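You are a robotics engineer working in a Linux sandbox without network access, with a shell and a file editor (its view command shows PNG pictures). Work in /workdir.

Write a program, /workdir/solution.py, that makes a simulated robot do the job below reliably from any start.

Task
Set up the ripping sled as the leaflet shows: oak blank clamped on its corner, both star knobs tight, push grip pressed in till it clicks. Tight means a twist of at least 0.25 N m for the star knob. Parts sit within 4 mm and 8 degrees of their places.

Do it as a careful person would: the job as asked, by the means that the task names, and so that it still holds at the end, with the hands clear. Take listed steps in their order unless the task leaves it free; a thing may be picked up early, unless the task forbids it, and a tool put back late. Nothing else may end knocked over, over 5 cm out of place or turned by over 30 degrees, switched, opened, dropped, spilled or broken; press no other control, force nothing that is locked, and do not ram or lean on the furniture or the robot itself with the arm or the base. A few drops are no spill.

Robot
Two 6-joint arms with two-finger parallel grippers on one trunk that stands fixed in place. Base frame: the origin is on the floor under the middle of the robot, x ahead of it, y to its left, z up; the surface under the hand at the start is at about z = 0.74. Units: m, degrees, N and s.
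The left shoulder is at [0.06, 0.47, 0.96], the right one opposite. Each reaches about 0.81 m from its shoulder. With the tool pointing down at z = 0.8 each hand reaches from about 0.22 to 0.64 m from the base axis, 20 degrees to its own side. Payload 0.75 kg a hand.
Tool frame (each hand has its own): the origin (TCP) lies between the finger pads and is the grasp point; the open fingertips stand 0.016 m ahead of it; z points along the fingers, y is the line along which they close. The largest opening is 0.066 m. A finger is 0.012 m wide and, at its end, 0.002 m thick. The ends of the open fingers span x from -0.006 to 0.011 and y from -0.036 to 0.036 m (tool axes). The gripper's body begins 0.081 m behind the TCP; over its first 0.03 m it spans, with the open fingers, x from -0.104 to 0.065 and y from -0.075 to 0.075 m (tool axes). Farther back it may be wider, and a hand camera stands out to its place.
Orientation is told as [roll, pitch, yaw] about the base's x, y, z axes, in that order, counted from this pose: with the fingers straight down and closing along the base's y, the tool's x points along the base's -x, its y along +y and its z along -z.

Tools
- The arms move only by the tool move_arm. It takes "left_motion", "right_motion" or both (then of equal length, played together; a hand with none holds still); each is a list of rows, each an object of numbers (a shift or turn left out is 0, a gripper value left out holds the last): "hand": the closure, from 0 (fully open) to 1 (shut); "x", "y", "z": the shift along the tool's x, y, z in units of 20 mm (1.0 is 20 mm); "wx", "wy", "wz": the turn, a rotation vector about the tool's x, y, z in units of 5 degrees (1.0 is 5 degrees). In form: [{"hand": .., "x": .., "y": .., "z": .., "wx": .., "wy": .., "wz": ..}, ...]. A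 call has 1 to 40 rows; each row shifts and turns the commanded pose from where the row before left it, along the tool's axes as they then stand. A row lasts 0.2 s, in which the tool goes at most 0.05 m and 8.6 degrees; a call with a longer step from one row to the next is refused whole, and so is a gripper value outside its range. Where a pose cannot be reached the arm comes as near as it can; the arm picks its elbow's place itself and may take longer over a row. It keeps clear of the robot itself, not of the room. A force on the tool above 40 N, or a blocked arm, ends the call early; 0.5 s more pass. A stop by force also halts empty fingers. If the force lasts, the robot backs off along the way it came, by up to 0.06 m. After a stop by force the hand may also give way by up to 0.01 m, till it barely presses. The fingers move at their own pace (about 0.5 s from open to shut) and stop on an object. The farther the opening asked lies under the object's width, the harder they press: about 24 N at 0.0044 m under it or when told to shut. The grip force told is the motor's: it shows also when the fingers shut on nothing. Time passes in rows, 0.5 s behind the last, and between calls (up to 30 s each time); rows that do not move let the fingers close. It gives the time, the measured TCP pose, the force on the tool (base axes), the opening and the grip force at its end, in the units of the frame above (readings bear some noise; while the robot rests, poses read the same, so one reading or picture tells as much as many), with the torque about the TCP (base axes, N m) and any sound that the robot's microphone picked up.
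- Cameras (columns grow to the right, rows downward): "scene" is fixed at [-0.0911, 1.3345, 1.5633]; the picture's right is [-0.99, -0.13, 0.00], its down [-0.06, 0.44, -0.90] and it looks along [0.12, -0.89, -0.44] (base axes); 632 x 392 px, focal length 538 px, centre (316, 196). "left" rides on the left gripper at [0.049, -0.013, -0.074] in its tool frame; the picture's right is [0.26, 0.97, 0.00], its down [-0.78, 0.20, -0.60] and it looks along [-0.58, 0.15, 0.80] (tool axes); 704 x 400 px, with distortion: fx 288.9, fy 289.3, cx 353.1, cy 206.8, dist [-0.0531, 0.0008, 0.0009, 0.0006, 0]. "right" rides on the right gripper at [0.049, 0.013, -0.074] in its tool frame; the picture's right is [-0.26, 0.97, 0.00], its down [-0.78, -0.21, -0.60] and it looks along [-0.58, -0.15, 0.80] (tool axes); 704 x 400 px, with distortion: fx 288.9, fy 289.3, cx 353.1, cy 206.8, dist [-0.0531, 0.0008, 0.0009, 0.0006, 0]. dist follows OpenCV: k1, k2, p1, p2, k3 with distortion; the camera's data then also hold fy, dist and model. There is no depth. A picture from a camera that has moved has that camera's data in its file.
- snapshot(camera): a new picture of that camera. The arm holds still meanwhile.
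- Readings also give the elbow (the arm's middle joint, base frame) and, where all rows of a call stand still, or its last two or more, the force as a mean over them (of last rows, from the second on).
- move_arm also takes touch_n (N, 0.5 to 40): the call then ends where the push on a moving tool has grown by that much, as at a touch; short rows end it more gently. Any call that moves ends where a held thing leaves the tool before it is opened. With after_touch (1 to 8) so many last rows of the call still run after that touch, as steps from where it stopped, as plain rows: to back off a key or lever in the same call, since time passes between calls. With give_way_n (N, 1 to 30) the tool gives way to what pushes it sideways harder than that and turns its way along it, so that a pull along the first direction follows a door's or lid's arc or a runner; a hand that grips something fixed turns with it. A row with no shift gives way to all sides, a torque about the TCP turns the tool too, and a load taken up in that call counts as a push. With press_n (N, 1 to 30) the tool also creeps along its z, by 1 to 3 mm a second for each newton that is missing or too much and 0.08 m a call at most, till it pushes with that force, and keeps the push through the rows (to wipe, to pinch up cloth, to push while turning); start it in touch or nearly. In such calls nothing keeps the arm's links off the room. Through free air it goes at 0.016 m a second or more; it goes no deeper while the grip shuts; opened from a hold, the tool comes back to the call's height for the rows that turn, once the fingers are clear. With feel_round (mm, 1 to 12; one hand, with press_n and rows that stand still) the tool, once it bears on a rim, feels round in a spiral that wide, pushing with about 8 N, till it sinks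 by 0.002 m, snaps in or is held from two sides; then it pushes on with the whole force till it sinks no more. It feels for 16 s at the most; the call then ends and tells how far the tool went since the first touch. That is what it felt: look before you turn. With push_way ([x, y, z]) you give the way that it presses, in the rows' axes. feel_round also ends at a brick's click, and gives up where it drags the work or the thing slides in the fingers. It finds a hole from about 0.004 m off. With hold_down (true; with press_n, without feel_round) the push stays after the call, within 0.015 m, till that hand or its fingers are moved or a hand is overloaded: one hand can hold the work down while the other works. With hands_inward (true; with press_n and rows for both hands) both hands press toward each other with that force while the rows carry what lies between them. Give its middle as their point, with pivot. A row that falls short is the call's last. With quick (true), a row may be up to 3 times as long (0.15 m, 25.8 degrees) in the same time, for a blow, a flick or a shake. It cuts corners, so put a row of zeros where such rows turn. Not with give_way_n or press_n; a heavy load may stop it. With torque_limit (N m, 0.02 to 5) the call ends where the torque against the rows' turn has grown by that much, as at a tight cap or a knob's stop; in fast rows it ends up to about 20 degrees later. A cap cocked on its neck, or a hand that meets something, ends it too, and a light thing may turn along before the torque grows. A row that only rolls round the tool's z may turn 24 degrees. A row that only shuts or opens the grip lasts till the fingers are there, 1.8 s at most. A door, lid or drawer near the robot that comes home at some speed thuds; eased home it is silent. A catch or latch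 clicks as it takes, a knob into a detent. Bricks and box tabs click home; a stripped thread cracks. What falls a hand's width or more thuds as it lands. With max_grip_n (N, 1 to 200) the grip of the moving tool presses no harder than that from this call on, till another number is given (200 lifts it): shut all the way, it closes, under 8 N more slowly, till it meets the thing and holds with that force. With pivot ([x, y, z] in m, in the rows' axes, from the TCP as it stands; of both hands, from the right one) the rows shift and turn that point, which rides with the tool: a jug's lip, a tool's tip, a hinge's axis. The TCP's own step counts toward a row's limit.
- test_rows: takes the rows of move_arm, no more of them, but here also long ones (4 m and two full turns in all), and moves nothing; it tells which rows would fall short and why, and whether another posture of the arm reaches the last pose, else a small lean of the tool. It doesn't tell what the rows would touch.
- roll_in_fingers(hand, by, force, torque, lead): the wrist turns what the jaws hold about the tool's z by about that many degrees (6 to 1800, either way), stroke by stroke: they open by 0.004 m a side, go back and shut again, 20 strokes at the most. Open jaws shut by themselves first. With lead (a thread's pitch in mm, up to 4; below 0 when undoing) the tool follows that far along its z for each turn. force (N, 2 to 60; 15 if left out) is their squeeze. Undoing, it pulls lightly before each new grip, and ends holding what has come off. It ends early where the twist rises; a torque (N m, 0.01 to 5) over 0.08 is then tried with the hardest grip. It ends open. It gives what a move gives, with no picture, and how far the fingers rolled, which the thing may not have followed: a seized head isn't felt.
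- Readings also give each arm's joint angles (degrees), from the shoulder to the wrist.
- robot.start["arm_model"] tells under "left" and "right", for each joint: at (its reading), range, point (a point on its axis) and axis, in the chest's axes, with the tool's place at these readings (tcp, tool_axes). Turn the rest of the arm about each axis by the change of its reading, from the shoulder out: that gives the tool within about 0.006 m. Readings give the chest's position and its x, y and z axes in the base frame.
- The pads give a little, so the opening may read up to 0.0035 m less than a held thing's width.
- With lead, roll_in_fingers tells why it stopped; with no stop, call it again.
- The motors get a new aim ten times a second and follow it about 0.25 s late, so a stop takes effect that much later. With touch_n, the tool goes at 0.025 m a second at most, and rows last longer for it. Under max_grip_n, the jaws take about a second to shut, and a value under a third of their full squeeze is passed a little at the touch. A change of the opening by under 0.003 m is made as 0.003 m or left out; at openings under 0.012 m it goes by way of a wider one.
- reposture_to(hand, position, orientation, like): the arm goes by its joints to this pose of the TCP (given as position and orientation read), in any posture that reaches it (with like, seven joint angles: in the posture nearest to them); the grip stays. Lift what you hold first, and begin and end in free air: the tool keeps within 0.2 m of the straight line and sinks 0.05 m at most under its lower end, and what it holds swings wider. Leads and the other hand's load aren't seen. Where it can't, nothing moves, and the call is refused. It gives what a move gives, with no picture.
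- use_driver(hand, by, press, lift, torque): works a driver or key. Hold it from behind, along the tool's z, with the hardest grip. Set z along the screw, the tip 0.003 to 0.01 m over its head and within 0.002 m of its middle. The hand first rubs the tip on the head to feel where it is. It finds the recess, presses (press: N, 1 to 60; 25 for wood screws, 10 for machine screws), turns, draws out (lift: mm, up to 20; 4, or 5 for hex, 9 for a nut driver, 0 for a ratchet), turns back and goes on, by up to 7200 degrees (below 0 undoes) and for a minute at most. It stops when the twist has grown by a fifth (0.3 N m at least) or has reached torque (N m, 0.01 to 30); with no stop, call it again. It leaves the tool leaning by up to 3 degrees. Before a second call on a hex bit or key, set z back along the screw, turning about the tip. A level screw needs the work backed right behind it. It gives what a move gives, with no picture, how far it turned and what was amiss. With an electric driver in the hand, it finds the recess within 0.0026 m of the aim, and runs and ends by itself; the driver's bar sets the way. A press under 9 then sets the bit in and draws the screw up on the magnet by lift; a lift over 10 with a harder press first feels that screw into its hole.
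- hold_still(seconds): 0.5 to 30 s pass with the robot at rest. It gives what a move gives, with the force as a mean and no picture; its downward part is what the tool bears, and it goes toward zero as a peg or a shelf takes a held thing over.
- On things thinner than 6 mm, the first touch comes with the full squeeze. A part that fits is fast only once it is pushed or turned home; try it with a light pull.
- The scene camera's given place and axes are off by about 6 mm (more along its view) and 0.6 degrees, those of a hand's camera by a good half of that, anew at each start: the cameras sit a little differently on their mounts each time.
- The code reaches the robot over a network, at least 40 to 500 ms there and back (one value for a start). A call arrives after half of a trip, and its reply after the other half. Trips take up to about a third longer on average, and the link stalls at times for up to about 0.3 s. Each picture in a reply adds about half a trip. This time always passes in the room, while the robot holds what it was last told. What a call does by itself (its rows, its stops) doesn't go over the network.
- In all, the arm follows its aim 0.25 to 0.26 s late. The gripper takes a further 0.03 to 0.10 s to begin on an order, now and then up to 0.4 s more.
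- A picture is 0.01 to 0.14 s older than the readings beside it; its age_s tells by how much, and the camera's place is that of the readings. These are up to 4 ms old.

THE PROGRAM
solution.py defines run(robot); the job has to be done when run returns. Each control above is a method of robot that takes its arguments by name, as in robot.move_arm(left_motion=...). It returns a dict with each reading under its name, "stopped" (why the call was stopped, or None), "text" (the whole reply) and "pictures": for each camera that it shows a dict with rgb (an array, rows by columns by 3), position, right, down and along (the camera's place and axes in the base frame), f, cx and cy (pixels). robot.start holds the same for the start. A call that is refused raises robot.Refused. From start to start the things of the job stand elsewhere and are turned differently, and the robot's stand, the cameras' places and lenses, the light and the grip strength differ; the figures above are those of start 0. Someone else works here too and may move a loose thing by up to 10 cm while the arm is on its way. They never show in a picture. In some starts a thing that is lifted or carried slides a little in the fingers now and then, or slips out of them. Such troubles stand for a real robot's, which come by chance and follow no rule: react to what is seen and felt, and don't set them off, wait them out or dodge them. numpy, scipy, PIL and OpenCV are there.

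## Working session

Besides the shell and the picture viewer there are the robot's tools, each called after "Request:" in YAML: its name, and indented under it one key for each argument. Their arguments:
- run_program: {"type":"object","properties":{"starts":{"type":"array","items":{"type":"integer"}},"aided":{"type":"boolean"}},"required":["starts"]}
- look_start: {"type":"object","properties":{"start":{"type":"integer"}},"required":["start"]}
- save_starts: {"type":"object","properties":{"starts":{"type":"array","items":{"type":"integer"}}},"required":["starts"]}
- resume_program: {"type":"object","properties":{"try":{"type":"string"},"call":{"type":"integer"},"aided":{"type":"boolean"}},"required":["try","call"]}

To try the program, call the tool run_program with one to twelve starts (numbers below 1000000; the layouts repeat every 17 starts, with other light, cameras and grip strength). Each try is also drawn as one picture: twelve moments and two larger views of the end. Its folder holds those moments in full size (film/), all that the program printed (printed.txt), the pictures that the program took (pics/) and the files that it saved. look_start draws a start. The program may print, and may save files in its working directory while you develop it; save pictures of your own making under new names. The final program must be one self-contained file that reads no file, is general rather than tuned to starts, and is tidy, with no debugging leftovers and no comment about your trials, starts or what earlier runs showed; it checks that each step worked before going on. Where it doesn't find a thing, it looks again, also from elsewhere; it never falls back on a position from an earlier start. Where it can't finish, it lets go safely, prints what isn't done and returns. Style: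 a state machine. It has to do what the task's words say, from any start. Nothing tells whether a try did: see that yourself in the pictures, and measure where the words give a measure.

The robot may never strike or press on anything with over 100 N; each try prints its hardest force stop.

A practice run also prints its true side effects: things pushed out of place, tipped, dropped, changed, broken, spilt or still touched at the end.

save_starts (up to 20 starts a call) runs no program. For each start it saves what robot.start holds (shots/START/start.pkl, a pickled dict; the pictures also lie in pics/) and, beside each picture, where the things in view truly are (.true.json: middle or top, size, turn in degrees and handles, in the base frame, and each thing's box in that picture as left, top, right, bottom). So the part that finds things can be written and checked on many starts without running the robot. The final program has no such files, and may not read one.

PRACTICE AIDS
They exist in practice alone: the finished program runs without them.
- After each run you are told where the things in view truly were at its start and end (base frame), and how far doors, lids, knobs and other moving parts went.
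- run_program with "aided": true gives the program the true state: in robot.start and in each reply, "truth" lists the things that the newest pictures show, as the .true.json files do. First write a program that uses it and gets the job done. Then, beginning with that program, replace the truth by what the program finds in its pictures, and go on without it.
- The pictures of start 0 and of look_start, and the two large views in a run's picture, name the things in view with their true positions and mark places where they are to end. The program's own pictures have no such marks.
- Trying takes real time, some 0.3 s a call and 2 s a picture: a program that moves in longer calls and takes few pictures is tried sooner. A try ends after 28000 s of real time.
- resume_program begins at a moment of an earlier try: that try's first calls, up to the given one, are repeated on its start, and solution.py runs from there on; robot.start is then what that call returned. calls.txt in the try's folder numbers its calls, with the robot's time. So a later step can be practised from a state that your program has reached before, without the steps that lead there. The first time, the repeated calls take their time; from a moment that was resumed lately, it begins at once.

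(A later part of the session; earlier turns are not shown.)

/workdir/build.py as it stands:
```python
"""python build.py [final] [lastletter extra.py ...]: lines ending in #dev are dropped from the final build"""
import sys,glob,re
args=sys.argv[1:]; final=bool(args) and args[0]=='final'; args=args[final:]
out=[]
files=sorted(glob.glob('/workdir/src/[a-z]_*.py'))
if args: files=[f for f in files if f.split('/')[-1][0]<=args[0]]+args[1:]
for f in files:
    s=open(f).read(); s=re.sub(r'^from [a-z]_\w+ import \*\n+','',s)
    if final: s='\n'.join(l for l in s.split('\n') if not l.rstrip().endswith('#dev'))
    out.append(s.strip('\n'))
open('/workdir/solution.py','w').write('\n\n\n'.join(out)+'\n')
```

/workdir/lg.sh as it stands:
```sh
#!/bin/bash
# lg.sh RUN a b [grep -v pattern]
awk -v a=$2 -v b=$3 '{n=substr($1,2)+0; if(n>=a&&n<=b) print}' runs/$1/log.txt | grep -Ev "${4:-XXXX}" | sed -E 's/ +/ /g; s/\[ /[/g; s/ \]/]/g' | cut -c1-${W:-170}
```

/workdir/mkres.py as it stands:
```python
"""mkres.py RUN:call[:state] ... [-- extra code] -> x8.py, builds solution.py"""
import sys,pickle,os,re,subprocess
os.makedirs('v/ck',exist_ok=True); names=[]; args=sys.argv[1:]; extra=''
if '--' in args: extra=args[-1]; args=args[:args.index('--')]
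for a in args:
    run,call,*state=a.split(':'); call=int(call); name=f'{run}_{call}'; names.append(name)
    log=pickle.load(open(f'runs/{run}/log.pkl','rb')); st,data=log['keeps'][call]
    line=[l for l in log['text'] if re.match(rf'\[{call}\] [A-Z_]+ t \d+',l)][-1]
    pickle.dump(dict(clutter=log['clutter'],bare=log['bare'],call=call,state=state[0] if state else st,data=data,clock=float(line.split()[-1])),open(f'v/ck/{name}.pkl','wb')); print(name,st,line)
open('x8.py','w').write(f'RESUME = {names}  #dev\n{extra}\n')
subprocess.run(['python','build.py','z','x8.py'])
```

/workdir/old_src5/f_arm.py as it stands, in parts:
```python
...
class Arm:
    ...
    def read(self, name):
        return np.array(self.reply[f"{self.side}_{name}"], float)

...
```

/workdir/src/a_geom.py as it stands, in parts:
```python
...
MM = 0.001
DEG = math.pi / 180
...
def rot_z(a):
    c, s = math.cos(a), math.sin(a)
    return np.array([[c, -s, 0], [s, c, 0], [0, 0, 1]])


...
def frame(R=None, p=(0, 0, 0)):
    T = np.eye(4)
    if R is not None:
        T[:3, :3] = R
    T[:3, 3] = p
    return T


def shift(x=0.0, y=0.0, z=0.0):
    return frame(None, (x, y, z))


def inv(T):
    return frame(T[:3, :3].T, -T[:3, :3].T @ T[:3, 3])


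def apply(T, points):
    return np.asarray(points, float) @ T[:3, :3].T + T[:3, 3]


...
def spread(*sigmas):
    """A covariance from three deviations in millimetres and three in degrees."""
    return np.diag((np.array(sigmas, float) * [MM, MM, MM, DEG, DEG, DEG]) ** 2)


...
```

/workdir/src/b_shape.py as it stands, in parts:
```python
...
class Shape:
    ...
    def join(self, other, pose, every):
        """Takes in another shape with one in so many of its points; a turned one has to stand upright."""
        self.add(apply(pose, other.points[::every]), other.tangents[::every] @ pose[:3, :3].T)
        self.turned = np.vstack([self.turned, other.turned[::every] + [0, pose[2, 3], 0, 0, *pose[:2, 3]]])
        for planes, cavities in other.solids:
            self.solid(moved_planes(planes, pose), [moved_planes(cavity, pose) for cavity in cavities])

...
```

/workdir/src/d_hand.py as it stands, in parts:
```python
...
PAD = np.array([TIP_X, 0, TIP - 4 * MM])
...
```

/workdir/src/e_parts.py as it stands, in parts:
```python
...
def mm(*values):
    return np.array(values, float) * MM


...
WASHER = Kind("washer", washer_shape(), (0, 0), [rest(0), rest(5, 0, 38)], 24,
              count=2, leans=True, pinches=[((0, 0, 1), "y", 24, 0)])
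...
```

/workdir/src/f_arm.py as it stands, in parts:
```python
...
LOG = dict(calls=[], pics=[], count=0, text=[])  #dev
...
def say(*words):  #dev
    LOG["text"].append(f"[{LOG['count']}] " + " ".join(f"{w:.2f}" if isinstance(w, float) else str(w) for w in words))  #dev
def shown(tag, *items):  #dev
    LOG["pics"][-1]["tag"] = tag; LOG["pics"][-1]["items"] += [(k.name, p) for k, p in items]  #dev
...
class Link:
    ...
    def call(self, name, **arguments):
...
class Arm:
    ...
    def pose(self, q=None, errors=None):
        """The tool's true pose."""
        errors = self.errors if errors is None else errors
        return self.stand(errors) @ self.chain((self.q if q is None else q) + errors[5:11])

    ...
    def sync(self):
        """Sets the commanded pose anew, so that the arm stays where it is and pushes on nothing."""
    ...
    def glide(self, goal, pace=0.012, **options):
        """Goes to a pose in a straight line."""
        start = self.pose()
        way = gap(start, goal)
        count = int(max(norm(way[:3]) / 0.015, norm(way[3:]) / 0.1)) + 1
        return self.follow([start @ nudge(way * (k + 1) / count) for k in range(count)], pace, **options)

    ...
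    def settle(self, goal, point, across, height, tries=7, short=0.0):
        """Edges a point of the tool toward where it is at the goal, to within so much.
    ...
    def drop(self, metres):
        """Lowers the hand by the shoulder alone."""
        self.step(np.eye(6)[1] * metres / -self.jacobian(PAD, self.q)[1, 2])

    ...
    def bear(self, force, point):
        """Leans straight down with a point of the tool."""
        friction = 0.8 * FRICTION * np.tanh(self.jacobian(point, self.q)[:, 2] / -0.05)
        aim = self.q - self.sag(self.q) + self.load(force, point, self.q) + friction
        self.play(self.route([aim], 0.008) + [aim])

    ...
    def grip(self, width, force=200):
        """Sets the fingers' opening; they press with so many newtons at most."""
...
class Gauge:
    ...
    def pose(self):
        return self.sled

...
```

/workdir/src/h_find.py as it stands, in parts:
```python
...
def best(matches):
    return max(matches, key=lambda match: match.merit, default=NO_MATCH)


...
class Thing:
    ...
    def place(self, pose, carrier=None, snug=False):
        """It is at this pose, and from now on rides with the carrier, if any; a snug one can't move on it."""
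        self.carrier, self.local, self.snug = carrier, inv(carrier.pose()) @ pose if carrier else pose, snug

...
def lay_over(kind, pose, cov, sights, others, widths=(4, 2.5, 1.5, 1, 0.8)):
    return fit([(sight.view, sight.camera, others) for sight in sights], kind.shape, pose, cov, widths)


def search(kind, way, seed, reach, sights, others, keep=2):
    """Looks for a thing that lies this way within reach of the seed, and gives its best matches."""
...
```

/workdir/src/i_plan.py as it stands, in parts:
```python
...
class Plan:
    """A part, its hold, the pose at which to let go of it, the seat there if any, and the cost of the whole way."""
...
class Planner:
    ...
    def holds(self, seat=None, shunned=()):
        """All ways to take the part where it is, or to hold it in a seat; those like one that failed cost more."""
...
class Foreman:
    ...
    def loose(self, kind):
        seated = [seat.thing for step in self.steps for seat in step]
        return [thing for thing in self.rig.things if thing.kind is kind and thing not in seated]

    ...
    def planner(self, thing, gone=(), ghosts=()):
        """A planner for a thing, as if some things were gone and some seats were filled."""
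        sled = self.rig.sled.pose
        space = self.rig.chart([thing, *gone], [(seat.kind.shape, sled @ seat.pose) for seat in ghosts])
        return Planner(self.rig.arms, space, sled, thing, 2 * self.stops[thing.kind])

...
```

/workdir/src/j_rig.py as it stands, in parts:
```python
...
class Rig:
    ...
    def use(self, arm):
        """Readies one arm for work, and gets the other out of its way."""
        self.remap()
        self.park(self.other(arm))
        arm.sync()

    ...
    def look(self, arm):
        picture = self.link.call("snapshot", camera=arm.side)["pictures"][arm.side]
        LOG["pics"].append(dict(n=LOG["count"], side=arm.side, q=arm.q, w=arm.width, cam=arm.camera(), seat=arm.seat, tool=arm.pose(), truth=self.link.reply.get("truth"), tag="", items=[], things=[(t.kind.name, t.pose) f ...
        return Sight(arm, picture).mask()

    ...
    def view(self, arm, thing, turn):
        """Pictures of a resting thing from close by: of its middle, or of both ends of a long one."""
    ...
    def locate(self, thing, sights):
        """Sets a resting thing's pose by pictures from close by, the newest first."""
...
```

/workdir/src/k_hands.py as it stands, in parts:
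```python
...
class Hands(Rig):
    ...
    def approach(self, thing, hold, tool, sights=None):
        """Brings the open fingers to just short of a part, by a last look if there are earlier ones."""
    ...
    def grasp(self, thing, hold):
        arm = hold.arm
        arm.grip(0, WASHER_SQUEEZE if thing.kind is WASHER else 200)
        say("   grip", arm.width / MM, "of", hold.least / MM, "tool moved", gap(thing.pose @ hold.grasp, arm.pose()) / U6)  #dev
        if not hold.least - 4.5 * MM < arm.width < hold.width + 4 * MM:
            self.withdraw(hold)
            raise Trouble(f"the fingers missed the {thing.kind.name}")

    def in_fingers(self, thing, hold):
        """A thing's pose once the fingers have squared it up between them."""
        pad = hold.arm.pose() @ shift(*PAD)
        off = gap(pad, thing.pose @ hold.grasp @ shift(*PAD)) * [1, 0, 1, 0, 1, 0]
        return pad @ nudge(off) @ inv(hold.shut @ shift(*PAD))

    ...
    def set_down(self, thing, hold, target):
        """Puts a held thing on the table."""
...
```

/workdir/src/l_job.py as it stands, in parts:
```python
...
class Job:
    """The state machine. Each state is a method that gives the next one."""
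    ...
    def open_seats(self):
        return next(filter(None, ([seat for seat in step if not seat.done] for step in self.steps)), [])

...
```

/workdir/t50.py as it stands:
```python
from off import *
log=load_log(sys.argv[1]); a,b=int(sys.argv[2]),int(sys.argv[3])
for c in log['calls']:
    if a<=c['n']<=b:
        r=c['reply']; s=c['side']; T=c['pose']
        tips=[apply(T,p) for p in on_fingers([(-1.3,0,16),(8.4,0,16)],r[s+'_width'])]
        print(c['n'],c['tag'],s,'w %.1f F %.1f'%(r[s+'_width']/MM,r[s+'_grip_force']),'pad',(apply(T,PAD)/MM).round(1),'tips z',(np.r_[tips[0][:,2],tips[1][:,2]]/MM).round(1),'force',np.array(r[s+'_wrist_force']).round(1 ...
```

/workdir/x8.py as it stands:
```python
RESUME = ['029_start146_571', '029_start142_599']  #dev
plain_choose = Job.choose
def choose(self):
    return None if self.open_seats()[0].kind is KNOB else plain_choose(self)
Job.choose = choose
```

```bash
cd /workdir; W=170 ./lg.sh 032_start146 571 1200 "lower|settled|sled|recheck|askew|FETCH|CHOOSE|CARRY|SET_DOWN|suspect|RECOVER|WRITE_OFF|TICK|CHECK|INSERT|locate [cb]|behold [cb]|witness" | cut -c1-150 | head -170; ./py t50.py 032_start146 576 588
```

```text
[571] RESUMED 571 929.00 929.30
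[571] PLAN washer [381.1 -250. 750.9] right tilt 8 > 48 pad [3.7 -0. 5.1] cost 11.25 to [499.7 95.1 825.9]
[574] locate washer 0.81 0.69 104 [0.6 0.2 -0.5 -0.3 -0.7 -0.1]
[574] PLAN washer [380.8 -250. 750.2] right tilt 21 > 60 pad [2.7 -0.7 5.8] cost 14.16 to [499.7 95.1 825.9]
[577] locate washer 0.67 0.56 104 [-0.2 0.3 0.6 -0.2 1.1 -0.1]
[580] locate washer 0.69 0.61 208 [-1. 0.3 0.7 -0.1 0.4 -0.1]
[585] grip 21.80 of 24.00 tool moved [-1.1 -2.5 -0.1 0.5 -0.2 0.3]
[587] HEARD thud
[587] TROUBLE stopped in row 7 (right hand): the held thing left the tool; the commanded pose is now the measured one 
[589] SEEK t 978
[603] examined 0.62716365 0.73 [434. -214.6 740.2] lying 0 up [0. 0. 1.]
[603] locate washer 0.75 0.66 312 [-0.1 -0. -0.4 0. -0. 0.]
[603] PLAN washer [433.9 -214.7 740.5] right tilt 0 ~ 0 pad [0. 0. 5.6] cost 23.94 to [325. 25. 738.9]
[606] locate washer 0.87 0.74 104 [-0.5 -0. 0.1 0. -0. -0.]
[609] locate washer 0.78 0.71 208 [-0.1 -0. -0.2 0. -0. 0.]
[614] grip 23.20 of 24.00 tool moved [0.1 -1.3 0.6 -0. 0.2 0.5]
[617] behold washer 0.72 77 [0.7 0.7 0.5 0.5 -2.4 -0.] [0.72, 0.6, 0.71, 0.62]
[622] set down [0.4 0.3 -0.8 -0.3 -0.1 0.1]
[625] PLAN washer [325.5 25.2 740.9] left tilt 0 > 0 pad [0. 0. 5.6] cost 7.41 to [499.7 95.1 825.9]
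[629] locate washer 0.97 0.85 104 [0.4 0.3 -0. 0. 0. -0.]
[632] locate washer 0.72 0.64 208 [-0.1 0.4 0.3 0. -0. 0.]
[639] grip 23.40 of 24.00 tool moved [0.7 -1.9 1.5 -0.2 0. 0.3]
[641] TROUBLE stopped in row 23 (left hand): the held thing left the tool; the commanded pose is now the measured one 
[650] SEATED? washer 0.32 280 [0.7 -1.5 -0.1 -0. 0. 0.] free 0.31 [-6.7 0.9 -0.7 -0.1 1.4 -0.]
[650] TROUBLE the washer isn't where it was 
[652] SEEK t 1100
[666] examined 0.7031155 0.77 [514.1 46.9 762.7] lying 0 up [-0. 0. 1.]
[666] locate washer 0.80 0.74 312 [0.1 -0.1 0.5 -0. 0. -0.]
[666] PLAN washer [499. -44.2 827.9] right tilt 12 ~ 12 pad [-0.9 -0.5 6.5] cost 25.59 to [325. 75. 738.9]
[670] locate washer 0.95 0.81 93 [1.4 -0.7 0.9 0.4 -0.3 0.]
[673] locate washer 0.70 0.57 99 [0.5 0.9 -5.4 0.9 6.8 0.1]
[684] grip 14.90 of 24.00 tool moved [3.2 -2.3 -3.7 -0.3 1.2 -0.6]
[687] TROUBLE the fingers missed the washer 
[689] PLAN clamp bar [494.9 96.4 817.7] left tilt 0 ~ 0 pad [0. 0. 8.5] cost 3.64 to [346.1 299. 738.9]
[702] grip 23.40 of 24.00 tool moved [0.3 0.1 1.1 0. -0. -0.]
[710] set down [-0.4 -0.8 -0.2 -0.4 -0.2 0.1]
[713] rescue washer inf 5.13
[713] PLAN clamp bar [495.1 -43.8 817.3] right tilt 6 ~ 6 pad [-22. 0. 8.5] cost 5.13 to [350. 4. 738.9]
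[723] grip 23.30 of 24.00 tool moved [-0.2 1.2 -0.7 -0.1 0.1 -0.3]
[730] set down [0.8 0.3 -1.4 -0.1 0.3 0.1]
[733] rescue washer inf 7.16
[733] PLAN blank [457.4 26.3 788.5] left tilt 46 ~ 0 pad [0. 0. 0.] cost 7.16 to [475. 325. 753.9]
[748] grip 29.40 of 30.00 tool moved [0.4 0.3 0.4 0.1 0.3 0.3]
[755] set down [-0.7 0.5 0.9 0.3 0.1 0.2]
[758] rescue washer inf 6.56
[758] PLAN heel post [533.9 95.8 784.2] left tilt 12 ~ 12 pad [0. 0. 28.] cost 6.56 to [325. 200. 738.9]
[761] locate heel post 0.72 0.64 185 [-0.8 2.9 -7.1 0.3 -0.7 -0.]
[764] locate heel post 0.59 0.53 378 [-0.3 -0.4 2.3 -0. 0.6 -0.]
[773] grip 20.60 of 22.00 tool moved [0.1 -0.7 -0.8 0.2 -0.1 0.1]
[777] behold heel post 0.73 100 [0.6 0.1 -0.9 -1.4 1.2 -0.3] [0.73, 0.73, 0.54, 0.42]
[782] set down [0.9 -1.7 -0.4 -0.4 -0.8 0.1]
[785] rescue washer inf 26.20
[785] PLAN washer [514.2 46.8 762.4] left tilt 12 ~ 12 pad [0.3 -1. 6.5] cost 26.20 to [325. 125. 738.9]
[788] locate washer 0.83 0.67 100 [-1.9 1.4 -0. -0. -0. -0.]
[791] locate washer 0.70 0.57 133 [0. -0. -0.1 -0. -0. -0.]
[800] grip 21.70 of 24.00 tool moved [-1.8 -2. 0.6 -0.2 -0.3 0.]
[802] TROUBLE stopped in row 8 (left hand): the held thing left the tool; the commanded pose is now the measured one 
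[804] SEEK t 1537
[818] examined 0.82218975 0.88 [349.3 5.7 757.7] lying 0 up [0. 0. 1.]
[818] locate washer 0.92 0.86 312 [0. 0. -4.2 0.5 -0.7 -0.]
[818] PLAN heel post [324.6 198.5 776.3] left tilt 12 > 12 pad [0. -0. 28.] cost 0.28 to [533.8 95.4 746.9]
[821] locate heel post 0.79 0.70 217 [0.8 0.2 -0.3 -0.1 -0. -0.]
[824] locate heel post 0.78 0.73 430 [-0.2 0.1 0. 0. -0.1 -0.]
[826] grip 20.50 of 22.00 tool moved [0.6 1.1 0.6 -0.1 0.2 -0.2]
[829] behold heel post 0.65 98 [0.3 -0.1 0.5 0. 0. 0.] [0.65, 0.65, 0.5, 0.45]
[831] behold heel post 0.65 98 [0.1 0. -0.1 -0. 0. -0.] [0.65, 0.65, 0.42, 0.47]
[841] entered [-1.4 1.1 -2.1]
[844] behold heel post 0.72 97 [-0. 0. -0. -0.1 -0.1 -0.] [0.72, 0.72, 0.46, 0.45]
[844] IN [0.4 -0.2 -0.] [-0.3 -0.6 0.]
[850] SEATED? heel post 0.62 213 [-0.3 -0.3 -0.2 -0.1 -0.1 0.] free 0.68 [-0.1 0.8 -3. 0.5 0.1 0.]
[850] DONE heel post
[850] PLAN blank [474.2 324.6 753.9] left tilt 0 > 45 pad [0. 0. 0.] cost 2.16 to [454.7 26.5 788.9]
[862] grip 29.40 of 30.00 tool moved [-0.9 -0.1 0. 0.2 0.1 0.1]
[884] entered [-0.4 0.3 -3.9]
[892] IN [0.8 1.6 -2.3] [-0.2 0.4 0.6]
[903] SEATED? blank 0.64 454 [0.4 -0.7 -0.8 -0. -1. -0.4] free 0.68 [-0.3 -0.9 -1.7 -0.1 -1.7 -0.3]
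[903] DONE blank
[903] PLAN clamp bar [350.2 300.8 746.8] left tilt 0 > 0 pad [0. 0. 8.5] cost 0.67 to [496.3 96.8 809.9]
[911] grip 23.40 of 24.00 tool moved [1. 0.4 -0.2 0.1 0. 0.4]
[926] entered [-0.8 0.9 -5.7]
[930] IN [-0.7 0.9 -0.4] [1.7 1.7 -0.4]
[936] SEATED? clamp bar 0.68 219 [0.3 0.8 -0.3 -0.2 -0.5 -0.] free 0.75 [-0.4 1.1 -2.4 1.6 0.7 -0.4]
[936] DONE clamp bar
[936] PLAN clamp bar [349.7 0.9 746.8] right tilt 12 > 12 pad [0. 0. 8.5] cost 2.24 to [497. -43.2 809.9]
[948] grip 23.40 of 24.00 tool moved [-0.6 -0.1 0.5 0.3 -0.3 0.2]
[963] entered [-1.2 -0.9 -4.6]
[968] IN [-1. -0.5 -1.7] [-0.5 0.5 0.6]
[974] SEATED? clamp bar 0.65 222 [0.2 -0. -0.3 -0.2 -0.5 0.4] free 0.73 [-0.3 -0.2 -2.9 -2.7 1. 0.9]
[974] DONE clamp bar
[974] PLAN washer [495.7 -45.1 823.4] right tilt 30 > 24 pad [0. 0. 1.] cost 2.22 to [496.9 -43.6 825.9]
[977] locate washer 0.46 0.21 18 [7. -6. 1.3 0.5 -0.2 0.]
[977] TROUBLE the washer isn't where it was 
[979] SEEK t 1824
[993] examined 0.76791286 0.83 [556.9 -88.3 751.] lying 1 up [0.7 0.4 0.5]
[993] locate washer 0.97 0.86 118 [-5.7 6.8 0. 0.1 -0.6 0.1]
[993] PLAN washer [349.3 5.7 757.7] left tilt 5 > 6 pad [-0. -0. 1.] cost 0.06 to [496.7 96.4 825.9]
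[997] locate washer 0.10 0.08 104 [-0.4 -1.6 0. 0. 0. 0.]
[997] TROUBLE the washer isn't where it was 
[999] SEEK t 1882
[1014] examined 0.5733029 0.71 [277.2 -67.7 740.9] lying 0 up [0. 0. 1.]
[1014] locate washer 0.73 0.62 312 [-0. -0. 0.1 0. -0. -0.]
[1014] PLAN washer [277.2 -67.7 741.] left tilt 0 > 0 pad [0. 0. 5.6] cost 7.20 to [496.7 96.4 825.9]
[1018] locate washer 0.93 0.81 104 [0.3 0.1 -0.1 -0. 0. -0.]
[1021] locate washer 0.78 0.68 208 [-0.1 0.1 -0.4 -0. 0. -0.]
[1029] grip 21.90 of 24.00 tool moved [-1.4 -0.3 0.8 -0. -0.3 -0.1]
[1031] HEARD thud
[1031] TROUBLE stopped in row 21 (left hand): the held thing left the tool; the commanded pose is now the measured one 
[1033] SEEK t 1963
[1047] examined 0.67375654 0.80 [400.6 40.5 741.8] lying 0 up [0. 0. 1.]
[1047] locate washer 0.81 0.70 312 [0.1 -0. 0.6 0. -0. -0.]
[1047] PLAN washer [400.6 40.4 741.5] left tilt 0 > 0 pad [0. 0. 5.6] cost 7.20 to [496.7 96.4 825.9]
[1050] locate washer 0.63 0.49 104 [-0.1 -0.5 0. 0. 0. -0.]
[1053] locate washer 0.57 0.52 208 [-0. 0.2 -0.5 0. -0. -0.]
[1057] grip 23.20 of 24.00 tool moved [1.1 -0.2 0.7 -0. -0.2 -0.1]
[1060] behold washer 0.79 78 [0.5 -0.1 -0.4 -0.5 -2.2 0.] [0.79, 0.79, 0.75, 0.7]
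[1062] behold washer 0.74 79 [-0.5 0.3 -0. 1. 2.8 -0.] [0.74, 0.74, 0.7, 0.71]
[1072] entered [-0.1 2. -0.1]
[1076] behold washer 0.69 67 [-0.8 -0.2 -0.2 -2.4 1.7 0.1] [0.69, 0.67, 0.67, 0.0]
[1076] IN [-0.7 0.8 -0.3] [-2.7 -2. 0.]
[1082] SEATED? washer 0.82 95 [0.9 0.7 -0.2 0.1 -0.2 0.] free 0.95 [0.5 0.6 -2. 0.5 -2.2 0.]
[1082] DONE washer
[1082] PLAN washer [557.9 -97. 749.5] right tilt 14 > 60 pad [-1.9 -1.9 5.8] cost 15.48 to [495.8 -42.1 825.9]
[1086] locate washer 0.94 0.83 104 [-1.1 6.3 -2.7 5.2 -9.9 0.]
[1086] TROUBLE the washer isn't where it was 
[1088] SEEK t 2095
[1102] examined 0.37564588 0.62 [556.9 -103.3 753.9] lying 1 up [0.5 0.7 -0.6]
[1118] examined 0.101400346 0.15 [679.5 -482.8 740.9] lying 0 up [-0.1 0. 1.]
[1126] examined 0.27535716 0.32 [496. 183. 750.7] lying 1 up [-0.3 -0.8 -0.5]
[1170] examined 0.004211426 0.06 [310.6 -565.2 737.3] lying 0 up [-0. -0. 1.]
[1178] examined 0.34526387 0.39 [536.8 506.4 741.1] lying 1 up [-0.2 -0.3 0.9]
[1185] examined 0.34406707 0.39 [537.5 575.6 740.6] lying 0 up [-0.1 -0.3 1.]
[1192] examined 0.31708 0.39 [531.2 436.8 745.] lying 1 up [0.5 0.1 0.9]
[1192] TROUBLE the washer isn't to be found 
[1194] SEEK t 2321
576 move right w 66.0 F 0.0 pad [ 381.6 -245.4  820.8] tips z [816.8 816.9 816.7 816.8] force [-1.3 -1.9  0.5] slack [ 0.2  0.8 -0.2  0.3 -0.2 -0.2] {} 
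578 move right w 44.0 F 0.1 pad [ 383.  -243.7  784.4] tips z [779.7 776.5 784.8 781.6] force [ 2.9  2.6 -0.7] slack [-0.1 -0.3  0.6 -0.1 -0.5  0.2] {} 
579 follow right w 44.0 F 0.1 pad [ 382.2 -245.9  771.4] tips z [766.7 763.5 771.8 768.7] force [0.1 0.5 1.1] slack [ 0.1  1.   0.5  0.4 -0.4 -0.1] {} 
581 follow right w 44.0 F 0.0 pad [ 382.1 -246.5  752.7] tips z [748.  744.8 753.1 750. ] force [ 1.2 -0.3  1.1] slack [ 0.5  0.7  0.3 -1.3 -0.1  1.4] {} 
582 step right w 44.0 F 0.1 pad [ 379.  -244.7  752.5] tips z [747.9 744.8 752.7 749.6] force [ 0.4 -0.6 -0.4] slack [ 0.3  0.5  0.  -0.2  0.   0.3] {} 
583 step right w 44.0 F 0.0 pad [ 378.8 -245.3  752.3] tips z [747.6 744.6 752.5 749.4] force [-1.9 -0.3 -0.5] slack [-0.1  0.3 -0.1  0.1 -0.4  0.5] {} 
584 step right w 44.0 F 0.1 pad [ 381.1 -245.1  752.8] tips z [748.1 745.  753.2 750.1] force [-1.1 -0.9 -1.1] slack [-0.2  0.1 -0.2 -0.1 -0.3  0.7] {} 
585 grip right w 21.8 F 6.5 pad [ 383.4 -244.8  753.8] tips z [750.3 747.1 752.9 749.8] force [-0.5  1.4 -0.2] slack [-0.2  0.1 -0.   0.1  0.  -0. ] {'max_grip_n': 8} 
586 follow right w 21.8 F 6.2 pad [ 383.  -244.1  801.2] tips z [797.8 794.6 800.4 797.3] force [ 0.  -0.4 -2.4] slack [-0.1 -0.4 -0.3 -0.5 -0.3  1. ] {} 
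587 move right w 0.0 F 4.8 pad [ 467.5 -144.5  867.7] tips z [866.3 862.2 866.3 862.2] force [-0.4  0.9  0.7] slack [0.  1.3 0.4 0.  0.1 0. ] {} stopped in row 7 (right hand):
588 sync left w 66.0 F 0.0 pad [ 321.4  449.8 1043.3] tips z [1039.2 1039.1 1039.6 1039.5] force [2.5 0.2 0.5] slack [ 0.   0.3 -0.   0.   0.1  0. ] {} 
```

```bash
cd /workdir && cat > x10.txt <<'EOF'
TRIALS = [(0, 8, 2), (0, 200, 2), (0, 8, 8), (0, 200, 8), (0, 15, 2), (0, 8, 2), (0, 200, 2), (0, 8, 8), (0, 200, 8), (0, 15, 2), (12, 8, 2), (12, 200, 2)]
def measure(rig, thing, tag):
    arm = thing.carrier; s = rig.look(arm)
    m = best(lay_over(WASHER, thing.pose @ shift(*d), spread(2, 2, 2, 6, 6, 1), [s], [], (4, 2, 1.2, 0.8, 0.8, 0.8)) for d in mm((0,0,0),(0,0,-2),(0,0,2)))
    shown("measure", (WASHER, m.pose))
    loc = inv(arm.pose()) @ m.pose
    tr = [t for t in (rig.link.reply.get("truth") or []) if "washer" in str(t)[:80]]
    say("MEAS", tag, "score %.2f" % m.score, "in tool", (apply(loc, mm(0, 0, 1)) / MM).round(2).tolist(), "up", (loc[:3, 2] / DEG)[:2].round(1).tolist(), "w %.2f F %.1f" % (arm.width / MM, arm.readings["grip_force"]), "t", LOG["clock"])
    if tag == "grip" and tr: say("TRUTH", str(tr)[:600])
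def choose(self):
    rig = self.rig
    if not TRIALS: return None
    if rig.missing: self.seat = self.open_seats()[0]; return self.seek
    tilt, force, push = TRIALS.pop(0); self.troubles = 0
    thing = self.foreman.loose(WASHER)[0]; planner = self.foreman.planner(thing)
    hold = [h for h in planner.holds() if h.shallow and abs(math.degrees(math.acos(min(1, abs(h.grasp[2, 2])))) - tilt) < 1][0]
    arm = hold.arm; self.plan = Plan(thing, hold, thing.pose)
    say("TRIAL", tilt, force, push, arm.side)
    rig.use(arm); sights = rig.view(arm, thing, (thing.pose @ hold.grasp)[:3, :3]); rig.locate(thing, sights)
    tool = rig.approach(thing, hold, thing.pose @ hold.grasp, sights)
    arm.settle(tool, PAD, MM, 1.3 * MM, short=3 * MM)
    arm.drop(arm.pose()[2, 3] - tool[2, 3] + 2 * MM); arm.bear(push, PAD)
    arm.grip(0, force); rest = thing.pose
    thing.place(rig.in_fingers(thing, hold), arm)
    measure(rig, thing, "grip")
    arm.sync(); home = shift(z=0.012) @ arm.pose(); arm.glide(home, 0.006); measure(rig, thing, "lift")
    rig.link.call("hold_still", seconds=4); measure(rig, thing, "wait")
    out = shift(-0.03, 0.03, 0) @ home
    arm.glide(out, 0.035); arm.glide(home, 0.035); measure(rig, thing, "move")
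    turned = home @ frame(rot_z(50 * DEG * (1 if arm.q[5] * arm.sign < 0 else -1)))
    arm.glide(turned, 0.035); arm.glide(home, 0.035); measure(rig, thing, "roll")
    rig.set_down(thing, hold, rest)
    return self.choose
Job.choose = choose
EOF
./py mkres.py 029_start146:634:choose -- "$(cat x10.txt)"
```

```text
029_start146_634 fetch [634] FETCH t 1054
```

Request:
resume_program:
  try: "029_start146"
  call: 634
  aided: true

```text
start 146: the program ran to its end; ended at 1511 s after 314 calls; force stops 0; side effects: none; picture: runs/034_start146/film.png
truly, at the start (base frame, m): vee block middle [0.302, 0.225, 0.755], turned 43.0 degrees; end stop middle [0.596, 0.093, 0.766], turned 131.0 degrees; heel post middle [0.432, -0.171, 0.777], turned -120.0 degrees; clamp bar middle [0.606, 0.21, 0.748], turned -167.0 degrees; washer middle [0.333, -0.259, 0.753], turned -89.0 degrees; vee block middle [0.503, 0.364, 0.755], turned -31.0 degrees; end stop middle [0.307, 0.41, 0.766], turned -154.0 degrees; heel post middle [0.694, -0.087, 0.777], turned 6.0 degrees; clamp bar middle [0.451, 0.259, 0.748], turned 97.0 degrees; washer middle [0.376, -0.254, 0.752], turned -92.0 degrees; short oak blank middle [0.368, 0.1, 0.755], turned 90.0 degrees; star knob middle [0.355, -0.195, 0.751], turned 154.0 degrees; star knob middle [0.507, -0.181, 0.751], turned -24.0 degrees; push grip middle [0.605, -0.197, 0.755], turned -109.0 degrees; ripping sled middle [0.492, 0.025, 0.79], turned -90.0 degrees; rubber ring middle [0.538, 0.432, 0.744], turned -90.0 degrees
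truly, at the end (base frame, m): vee block middle [0.456, 0.091, 0.768], turned -91.0 degrees; end stop middle [0.453, -0.108, 0.773], turned 89.0 degrees; heel post middle [0.532, 0.091, 0.785], turned 180.0 degrees; clamp bar middle [0.492, -0.049, 0.818], turned -93.0 degrees; washer middle [0.496, -0.049, 0.827], turned 126.0 degrees; vee block middle [0.454, -0.049, 0.768], turned 89.0 degrees; end stop middle [0.457, 0.15, 0.773], turned -91.0 degrees; heel post middle [0.529, -0.05, 0.785], turned 66.0 degrees; clamp bar middle [0.493, 0.092, 0.818], turned -91.0 degrees; washer middle [0.359, -0.038, 0.741], turned -173.0 degrees; short oak blank middle [0.455, 0.022, 0.79], turned 89.0 degrees; star knob middle [0.355, -0.195, 0.751], turned 154.0 degrees; push grip middle [0.525, 0.02, 0.787], turned -173.0 degrees; ripping sled middle [0.487, 0.021, 0.79], turned -91.0 degrees; rubber ring middle [0.538, 0.432, 0.744], turned -90.0 degrees; rubber ring middle [0.538, 0.5, 0.744], turned -90.0 degrees
[711] TROUBLE stopped in row 4 (right hand): the held thing left the tool; the commanded pose is now the measured one 
[779] TROUBLE stopped in row 3 (right hand): the held thing left the tool; the commanded pose is now the measured one 
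[948] END cpu 27 t 1510[948] CRASH Traceback (most recent call last):
  File "solution.py", line 2891, in debug
    job.run(state)  #dev
    ~~~~~~~^^^^^^^
  File "solution.py", line 2615, in run
    state = state()
  File "solution.py", line 2916, in choose
    hold = [h for h in planner.holds() if h.shallow and abs(math.degrees(math.acos(min(1, abs(h.grasp[2, 2])))) - tilt) < 1][0]
           ~~~~~~~~~~~~~~~~~~~~~~~~~~~~~~~~~~~~~~~~~~~~~~~~~~~~~~~~~~~~~~~~~~~~~~~~~~~~~~~~~~~~~~~~~~~~~~~~~~~~~~~~~~~~~~~~~^^^
IndexError: list index out of range
```

```bash
cd /workdir; grep -E "TRIAL|MEAS|TROUBLE|TRUTH" runs/034_start146/log.txt | cut -c1-170 | grep -v TRUTH; grep -m1 TRUTH runs/034_start146/log.txt
```

```text
[634] TRIAL 0 8 2 right
[645] MEAS grip score 0.63 in tool [3.57, 0.89, 14.04] up [-2.6, 2.6] w 21.90 F 7.1 t 1071.10
[648] MEAS lift score 0.68 in tool [2.72, 0.2, 15.61] up [-1.4, 0.8] w 21.90 F 6.3 t 1073.90
[650] MEAS wait score 0.67 in tool [2.74, 0.24, 15.59] up [-1.5, 0.9] w 21.90 F 7.0 t 1078.70
[653] MEAS move score 0.67 in tool [2.69, 0.21, 15.65] up [-1.4, 0.7] w 21.90 F 6.5 t 1081.70
[656] MEAS roll score 0.67 in tool [2.13, 0.15, 16.91] up [0.3, 0.7] w 21.90 F 5.6 t 1086.90
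[663] TRIAL 0 200 2 right
[675] MEAS grip score 0.63 in tool [2.5, 0.26, 16.61] up [0.1, 0.2] w 21.30 F 32.8 t 1109.80
[678] MEAS lift score 0.66 in tool [3.02, 0.21, 15.68] up [-1.5, 0.7] w 21.30 F 32.8 t 1112.50
[680] MEAS wait score 0.70 in tool [3.06, 0.24, 15.57] up [-1.6, 0.8] w 21.30 F 32.8 t 1117.40
[683] MEAS move score 0.68 in tool [3.08, 0.24, 15.54] up [-1.7, 0.7] w 21.30 F 33.0 t 1120.30
[686] MEAS roll score 0.69 in tool [3.16, 0.32, 15.45] up [-1.9, 0.7] w 21.30 F 32.8 t 1125.50
[693] TRIAL 0 8 8 right
[705] MEAS grip score 0.56 in tool [2.41, -1.11, 16.35] up [0.8, 3.9] w 32.70 F 5.8 t 1153.50
[708] MEAS lift score 0.67 in tool [1.6, 0.08, 16.6] up [-0.3, 0.8] w 21.80 F 9.3 t 1156.80
[710] MEAS wait score 0.65 in tool [2.28, 0.53, 15.33] up [-2.1, 1.6] w 21.80 F 9.5 t 1161.60
[711] TROUBLE stopped in row 4 (right hand): the held thing left the tool; the commanded pose is now the measured one 
[728] TRIAL 0 200 8 right
[741] MEAS grip score 0.54 in tool [2.8, 0.69, 13.58] up [1.0, -0.7] w 21.20 F 33.2 t 1213.60
[744] MEAS lift score 0.61 in tool [1.09, 0.51, 16.03] up [-0.5, 0.9] w 21.20 F 32.9 t 1216.40
[746] MEAS wait score 0.56 in tool [0.97, 0.46, 16.16] up [-0.4, 0.5] w 21.20 F 32.9 t 1221.30
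[749] MEAS move score 0.62 in tool [0.47, 0.35, 17.13] up [0.9, 0.8] w 21.20 F 32.9 t 1224.20
[752] MEAS roll score 0.62 in tool [1.69, 0.54, 15.38] up [1.5, -1.5] w 21.20 F 32.9 t 1229.50
[760] TRIAL 0 15 2 right
[772] MEAS grip score 0.61 in tool [2.33, 0.53, 15.97] up [-0.3, 1.4] w 21.70 F 13.4 t 1255.30
[775] MEAS lift score 0.68 in tool [2.79, 0.43, 15.14] up [-2.1, 1.1] w 21.70 F 12.7 t 1258.10
[777] MEAS wait score 0.68 in tool [2.74, 0.46, 15.3] up [-2.0, 0.8] w 21.70 F 12.7 t 1263.00
[779] TROUBLE stopped in row 3 (right hand): the held thing left the tool; the commanded pose is now the measured one 
[796] TRIAL 0 8 2 right
[808] MEAS grip score 0.42 in tool [3.4, 0.73, 11.49] up [7.5, -3.2] w 22.10 F 5.4 t 1316.30
[811] MEAS lift score 0.66 in tool [1.2, 0.4, 14.34] up [-1.6, 1.9] w 21.70 F 9.0 t 1319.60
[813] MEAS wait score 0.64 in tool [1.2, 0.43, 14.39] up [-1.5, 1.8] w 21.70 F 9.2 t 1324.50
[816] MEAS move score 0.62 in tool [1.21, 0.37, 14.28] up [-1.8, 1.7] w 21.70 F 8.6 t 1327.50
[819] MEAS roll score 0.68 in tool [1.13, 0.5, 14.59] up [-1.0, 1.9] w 21.70 F 8.8 t 1332.60
[826] TRIAL 0 200 2 right
[837] MEAS grip score 0.66 in tool [2.72, 0.87, 13.96] up [-2.6, 2.0] w 22.60 F 33.1 t 1354.90
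[840] MEAS lift score 0.66 in tool [2.71, 0.43, 13.91] up [-3.1, 0.9] w 22.60 F 32.5 t 1357.70
[842] MEAS wait score 0.68 in tool [2.05, 0.34, 15.19] up [-1.6, 0.2] w 22.60 F 32.8 t 1362.60
[845] MEAS move score 0.67 in tool [2.08, 0.34, 15.1] up [-1.7, 0.6] w 22.60 F 32.5 t 1365.50
[848] MEAS roll score 0.66 in tool [1.53, 0.19, 16.28] up [-0.1, 0.0] w 22.60 F 33.3 t 1370.60
[855] TRIAL 0 8 8 right
[868] MEAS grip score 0.62 in tool [3.77, 0.92, 14.06] up [-2.7, 2.9] w 23.10 F 9.1 t 1400.00
[871] MEAS lift score 0.69 in tool [2.38, 0.17, 16.62] up [-0.3, 1.0] w 23.00 F 9.1 t 1402.80
[873] MEAS wait score 0.68 in tool [2.4, 0.22, 16.66] up [-0.2, 1.0] w 23.00 F 8.6 t 1407.70
[876] MEAS move score 0.70 in tool [2.41, 0.17, 16.59] up [-0.4, 0.9] w 23.00 F 8.7 t 1410.60
[879] MEAS roll score 0.69 in tool [2.76, 0.25, 16.03] up [-1.4, 0.9] w 23.00 F 8.6 t 1415.80
[886] TRIAL 0 200 8 right
[899] MEAS grip score 0.64 in tool [3.44, 0.34, 16.69] up [0.3, -1.0] w 21.30 F 32.9 t 1440.60
[902] MEAS lift score 0.62 in tool [3.51, 0.26, 16.61] up [0.2, -0.5] w 21.30 F 32.9 t 1443.30
[904] MEAS wait score 0.60 in tool [3.54, 0.3, 16.52] up [0.1, -0.1] w 21.30 F 32.6 t 1448.20
[907] MEAS move score 0.62 in tool [3.53, 0.32, 16.54] up [0.2, -0.4] w 21.30 F 33.6 t 1451.20
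[910] MEAS roll score 0.60 in tool [3.41, 0.38, 17.06] up [0.3, -1.6] w 21.30 F 32.4 t 1456.40
[917] TRIAL 0 15 2 right
[930] MEAS grip score 0.80 in tool [4.93, 0.4, 16.11] up [-3.3, 0.9] w 21.60 F 13.6 t 1484.00
[933] MEAS lift score 0.69 in tool [4.18, 0.1, 17.65] up [-1.8, 0.9] w 21.60 F 13.4 t 1486.80
[935] MEAS wait score 0.67 in tool [3.83, -0.01, 18.39] up [-0.9, 1.1] w 21.60 F 13.0 t 1491.70
[938] MEAS move score 0.73 in tool [3.91, 0.04, 18.19] up [-0.7, 0.3] w 21.60 F 13.2 t 1494.60
[941] MEAS roll score 0.68 in tool [4.93, 0.41, 16.09] up [-3.0, 0.4] w 21.60 F 13.2 t 1500.00
[645] TRUTH [{'name': 'washer', 'centre': [0.357, -0.045, 0.741], 'size': [0.024, 0.024, 0.002], 'yaw': -172.0, 'tilt': 180, 'foot_top_z': [0.74, 0.742]}]
```

```bash
cd /workdir && cat > t51.py <<'EOF'
import glob,re,numpy as np
for f in sorted(glob.glob('runs/02[269]_*/log.txt')+glob.glob('runs/03[02]_*/log.txt')):
    L=open(f).read().split('\n'); out=[]; pend=None
    for l in L:
        m=re.search(r'grip ([\d.]+) of ([\d.]+) tool moved \[(.*)\]',l)
        if m: pend=1
        m=re.search(r'(behold|SLID) (.*?) [\d.]+ \d+ \[(.*?)\]',l)
        if m and pend:
            v=[float(x) for x in m.group(3).split()]; pend=None
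            out.append(f"{'!' if m.group(1)=='SLID' else ''}{m.group(2).split()[-1][:2]}{v[2]:.0f}/{v[4]:.0f}")
        if 'left the tool' in l: out.append('DROP'+re.search(r'row (\d+)',l).group(1)); pend=None
    print(f.split('/')[1],' '.join(out))
EOF
./py t51.py; ./py t50.py 034_start146 704 712; ./py t50.py 034_start146 771 780
```

```text
022_start127 bl-0/0 bl-1/-0 bl2/1 st1/1 st0/1 st1/1 gr1/1 po-1/0 po-0/0 po0/0 bl0/-0 ba0/-1 !ba7/-4 wa-0/-1 wa2/-4 kn-0/1 kn-0/1 kn0/1
022_start131 bl-0/-0 bl-0/-0 st1/1 st0/1 gr-1/0 gr0/-0 po-0/-0 po0/0 bl0/-0 ba-0/0 !ba6/-0 wa-0/-0 wa-1/0 kn-0/0 kn-1/1
022_start132 !ba6/3 bl-0/1 bl-0/-0 bl-0/-0 st0/0 st0/-0 gr-0/-1 gr-1/0 po-0/0 po-0/0 po0/-0 po-0/-0 bl0/-0 ba-0/-1 ba-0/-1 wa0/1 wa-0/1 kn-0/1 kn-1/1
022_start133 DROP7 bl-0/-0 bl2/-3 bl0/-0 bl0/0 st2/1 st1/1 gr-0/-1 po0/-0 po-1/-0 bl0/-1 ba-1/2 ba-0/-0 ba2/-1 ba0/-0 wa-0/0 wa1/1 kn0/1 kn-0/1 kn0/1
022_start134 DROP6 bl0/0 bl-0/0 bl-0/-0 bl-1/-0 bl1/4 bl0/0 bl-2/1 bl-1/-0 bl-0/-0 !bl8/-1 bl-1/-0 bl-0/0 bl0/1 bl0/0 bl-1/0 bl-0/-0 bl-1/-1 bl1/-0 bl-1/1 bl-0/0 bl-0/-0 bl-0/-0 bl-1/-1 bl-1/-0 bl-2/1 bl-0/0 bl-1/0 bl-1/-1 bl1/0 bl0/-0 bl-0/1 bl-2/-0 bl-2/0 bl1/0 bl-2/-1 bl0/-0 bl0/1 bl0/0 bl-0/0 bl0/-0 bl0/0 bl-0/-2 bl-1/0 bl0/-1 st1/1 st0/-2 gr-0/-0 po-0/-0 po-1/0 bl0/0 ba-2/1 ba1/-0 ba2/2 wa0/1 DROP11 wa0/-2 wa-0/-0 wa0/-0 wa0/-0 wa0/0 wa0/-0 wa0/-1 wa-0/-1 wa1/-0 wa0/-0 wa0/0 wa0/-0 wa0/0 wa0/0 wa0/0 wa0/-1 wa0/-2 wa0/0 wa0/-0 wa0/0 wa0/-0 wa0/-0 wa0/-0 wa0/-0 wa0/0 wa0/-0 wa0/0 wa0/-1 wa0/0 wa0/-0 wa-0/-0 wa0/-0 wa0/-0 wa0/-1 wa0/-0 wa0/-0 wa0/-1 wa0/-0 wa0/0 wa0/-1 DROP6
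022_start135 bl0/-0 bl-1/-0 bl-0/-0 st1/0 st-0/0 st0/1 gr-1/-0 gr-1/-1 po-1/1 po0/-0 po-1/0 bl0/-0 ba-0/0 ba-1/0 ba-0/0 wa-0/-1 wa-0/-0 kn-0/1 kn-0/1
026_start136 bl0/0 bl-0/0 bl-0/0 st1/1 st-1/-1 gr-0/0 gr0/-1 po0/0 po0/-0 bl0/-0 ba-1/1 ba-0/0 ba2/-2 wa1/1 wa0/2 kn-0/1 kn2/1
026_start137 kn-0/-1 bl-0/-0 bl0/-1 st1/0 st-0/-0 st1/1 gr0/-1 po0/0 po0/1 po-0/0 bl1/-0 ba-0/0 ba1/-1 ba0/-0 !wa-1/-5 wa1/-0 kn0/1 kn-0/2
026_start138 bl-0/-0 bl-1/1 st3/-1 st0/-0 gr1/0 po0/0 po0/-0 bl0/-0 DROP6 ba-0/-1 ba1/0 ba1/-1 wa0/2 DROP18
026_start139 !bl12/-38 bl0/-0 bl1/-1 bl-0/-0 st0/1 st-0/-1 st0/-0 gr0/-0 gr-0/1 po2/-2 po1/-0 bl2/0 ba1/3 ba0/1 !ba2/3 wa-0/-0 wa-1/1 kn-0/1 kn-0/0
026_start140 bl-0/-0 bl-0/-1 st1/1 st-0/-0 st0/1 gr-0/-1 po-0/0 po1/-0 bl-1/0 ba-1/0 ba0/-0 ba0/-0 wa-1/-1 wa-0/1 kn-1/1 kn0/2
026_start141 bl-0/0 bl-0/-0 bl1/1 st3/-0 !st8/0 st0/-1 st-0/-2 gr0/4 po-0/-0 po0/0 bl0/-0 ba0/0 DROP7
029_start142 bl-0/-0 bl0/-0 bl0/-0 st1/1 st-0/-1 gr-1/0 gr0/-1 po0/-0 po-0/-0 po-0/0 bl0/-0 ba-1/0 !ba4/-0 ba0/-0 wa-1/1 DROP6 DROP30 wa-1/0
029_start143 bl-1/0 bl-0/0 bl-0/-0 st1/1 st1/-0 st1/-0 gr-1/0 po0/0 po-1/0 po0/-0 bl1/-0 ba1/0 ba-0/1 ba0/-0 wa0/1 wa-0/-1 kn1/1 kn0/0 DROP6
029_start145 bl-0/0 bl-0/0 bl0/0 st0/0 st1/-1 gr-0/-1 po1/1 po-0/-0 !bl1/0 ba0/-0 ba1/0 ba-0/-0 wa-0/0 wa-0/-0 kn-0/2 kn-0/0
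029_start146 bl0/-0 bl0/-1 st-0/-0 st0/-1 st1/1 st2/-3 gr-2/0 gr-0/-1 po-1/-0 po-0/0 bl0/-0 ba2/-1 ba2/1 wa-1/0 DROP6 DROP5 wa-0/-2 kn0/1 kn1/-0
029_start147 bl-2/-0 bl0/-0 st1/0 st-0/-1 !gr2/-14 gr-0/-0 po-1/0 po-0/0 bl0/-0 ba1/-1 ba0/0 ba-3/-0 ba-0/1 wa0/0 wa-1/-0 kn-0/1 kn-1/2
029_start151 bl-2/-0 bl1/-1 bl1/0 st1/1 st1/-2 gr-1/-1 po-1/-0 po-0/-1 bl0/0 ba-0/-1 ba-0/0 ba-0/0 wa-0/-2 wa-0/2 kn0/1 kn-0/1
030_start146 DROP27 wa0/1 ba-1/1 ba2/2 bl-0/-1 wa1/-0 bl0/-0 ba2/3 ba1/-1 wa-0/-1 wa0/1
032_start146 DROP7 wa0/-2 DROP23 ba-0/0 ba-0/-4 bl-1/0 po-1/1 DROP8 po0/0 bl-0/-1 ba0/0 ba1/-1 DROP21 wa-0/-2
704 grip right w 32.7 F 5.8 pad [358.9 -41.7 743.5] tips z [739.5 739.4 739.5 739.5] force [-0.6  0.3 13.4] slack [-0.1  1.7  0.9  0.1 -0.1 -0.1] {'max_grip_n': 8} 
706 sync right w 21.9 F 5.2 pad [358.5 -41.7 743.4] tips z [739.3 739.3 739.4 739.4] force [ 1.  -1.7 -0.2] slack [-0.  -0.1  0.1 -0.1 -0.2  0. ] {} 
707 follow right w 21.8 F 9.3 pad [357.  -44.7 751.5] tips z [747.3 747.4 747.7 747.7] force [ 1.9  2.2 -0.8] slack [-0.  -1.1 -0.1  0.1 -0.2  0.1] {} 
711 follow right w 0.0 F 11.8 pad [326.8 -15.2 752.8] tips z [748.8 748.8 748.8 748.8] force [-1.1 -1.6  0.8] slack [ 0.   1.1  0.4  0.  -0.1  0. ] {} stopped in row 4 (right hand):
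712 sync left w 66.0 F 0.1 pad [ 322.5  451.5 1043.4] tips z [1039.5 1039.3 1039.6 1039.4] force [ 1.7 -1.7  0.3] slack [ 0.   0.3 -0.  -0.   0.   0. ] {} 
771 grip right w 21.7 F 13.4 pad [357.7 -40.5 743.1] tips z [739.1 739.1 739.1 739.1] force [0.4 0.2 7.9] slack [-0.   1.   0.5 -0.  -0.  -0. ] {'max_grip_n': 15} 
773 sync right w 21.7 F 13.1 pad [357.7 -40.4 743.1] tips z [739.1 739.1 739.1 739.1] force [ 0.8  1.5 -1.1] slack [-0. -0.  0. -0. -0. -0.] {} 
774 follow right w 21.7 F 12.7 pad [357.2 -40.6 753.2] tips z [749.2 749.2 749.2 749.3] force [ 2.1  4.1 -2.2] slack [ 0.  -0.9 -0.1 -0.1  0.4  0.1] {} 
778 follow right w 21.7 F 13.6 pad [326.6 -14.3 752.7] tips z [748.5 748.6 748.8 748.9] force [-3.1 -4.4  1.8] slack [ 0.2  0.7 -0.9  0.1  0.1  0.4] {} 
779 follow right w 0.0 F 24.5 pad [356.5 -42.4 752.1] tips z [748.1 748.1 748.1 748.1] force [-1.5 -1.5 -0.3] slack [ 0.   1.1  0.4  0.  -0.1  0. ] {} stopped in row 3 (right hand):
780 sync left w 66.0 F 0.1 pad [ 320.2  451.8 1046.7] tips z [1042.6 1042.3 1043.1 1042.8] force [ 2.2 -1.3  0.8] slack [ 0.   0.4 -0.1  0.   0.   0. ] {} 
```

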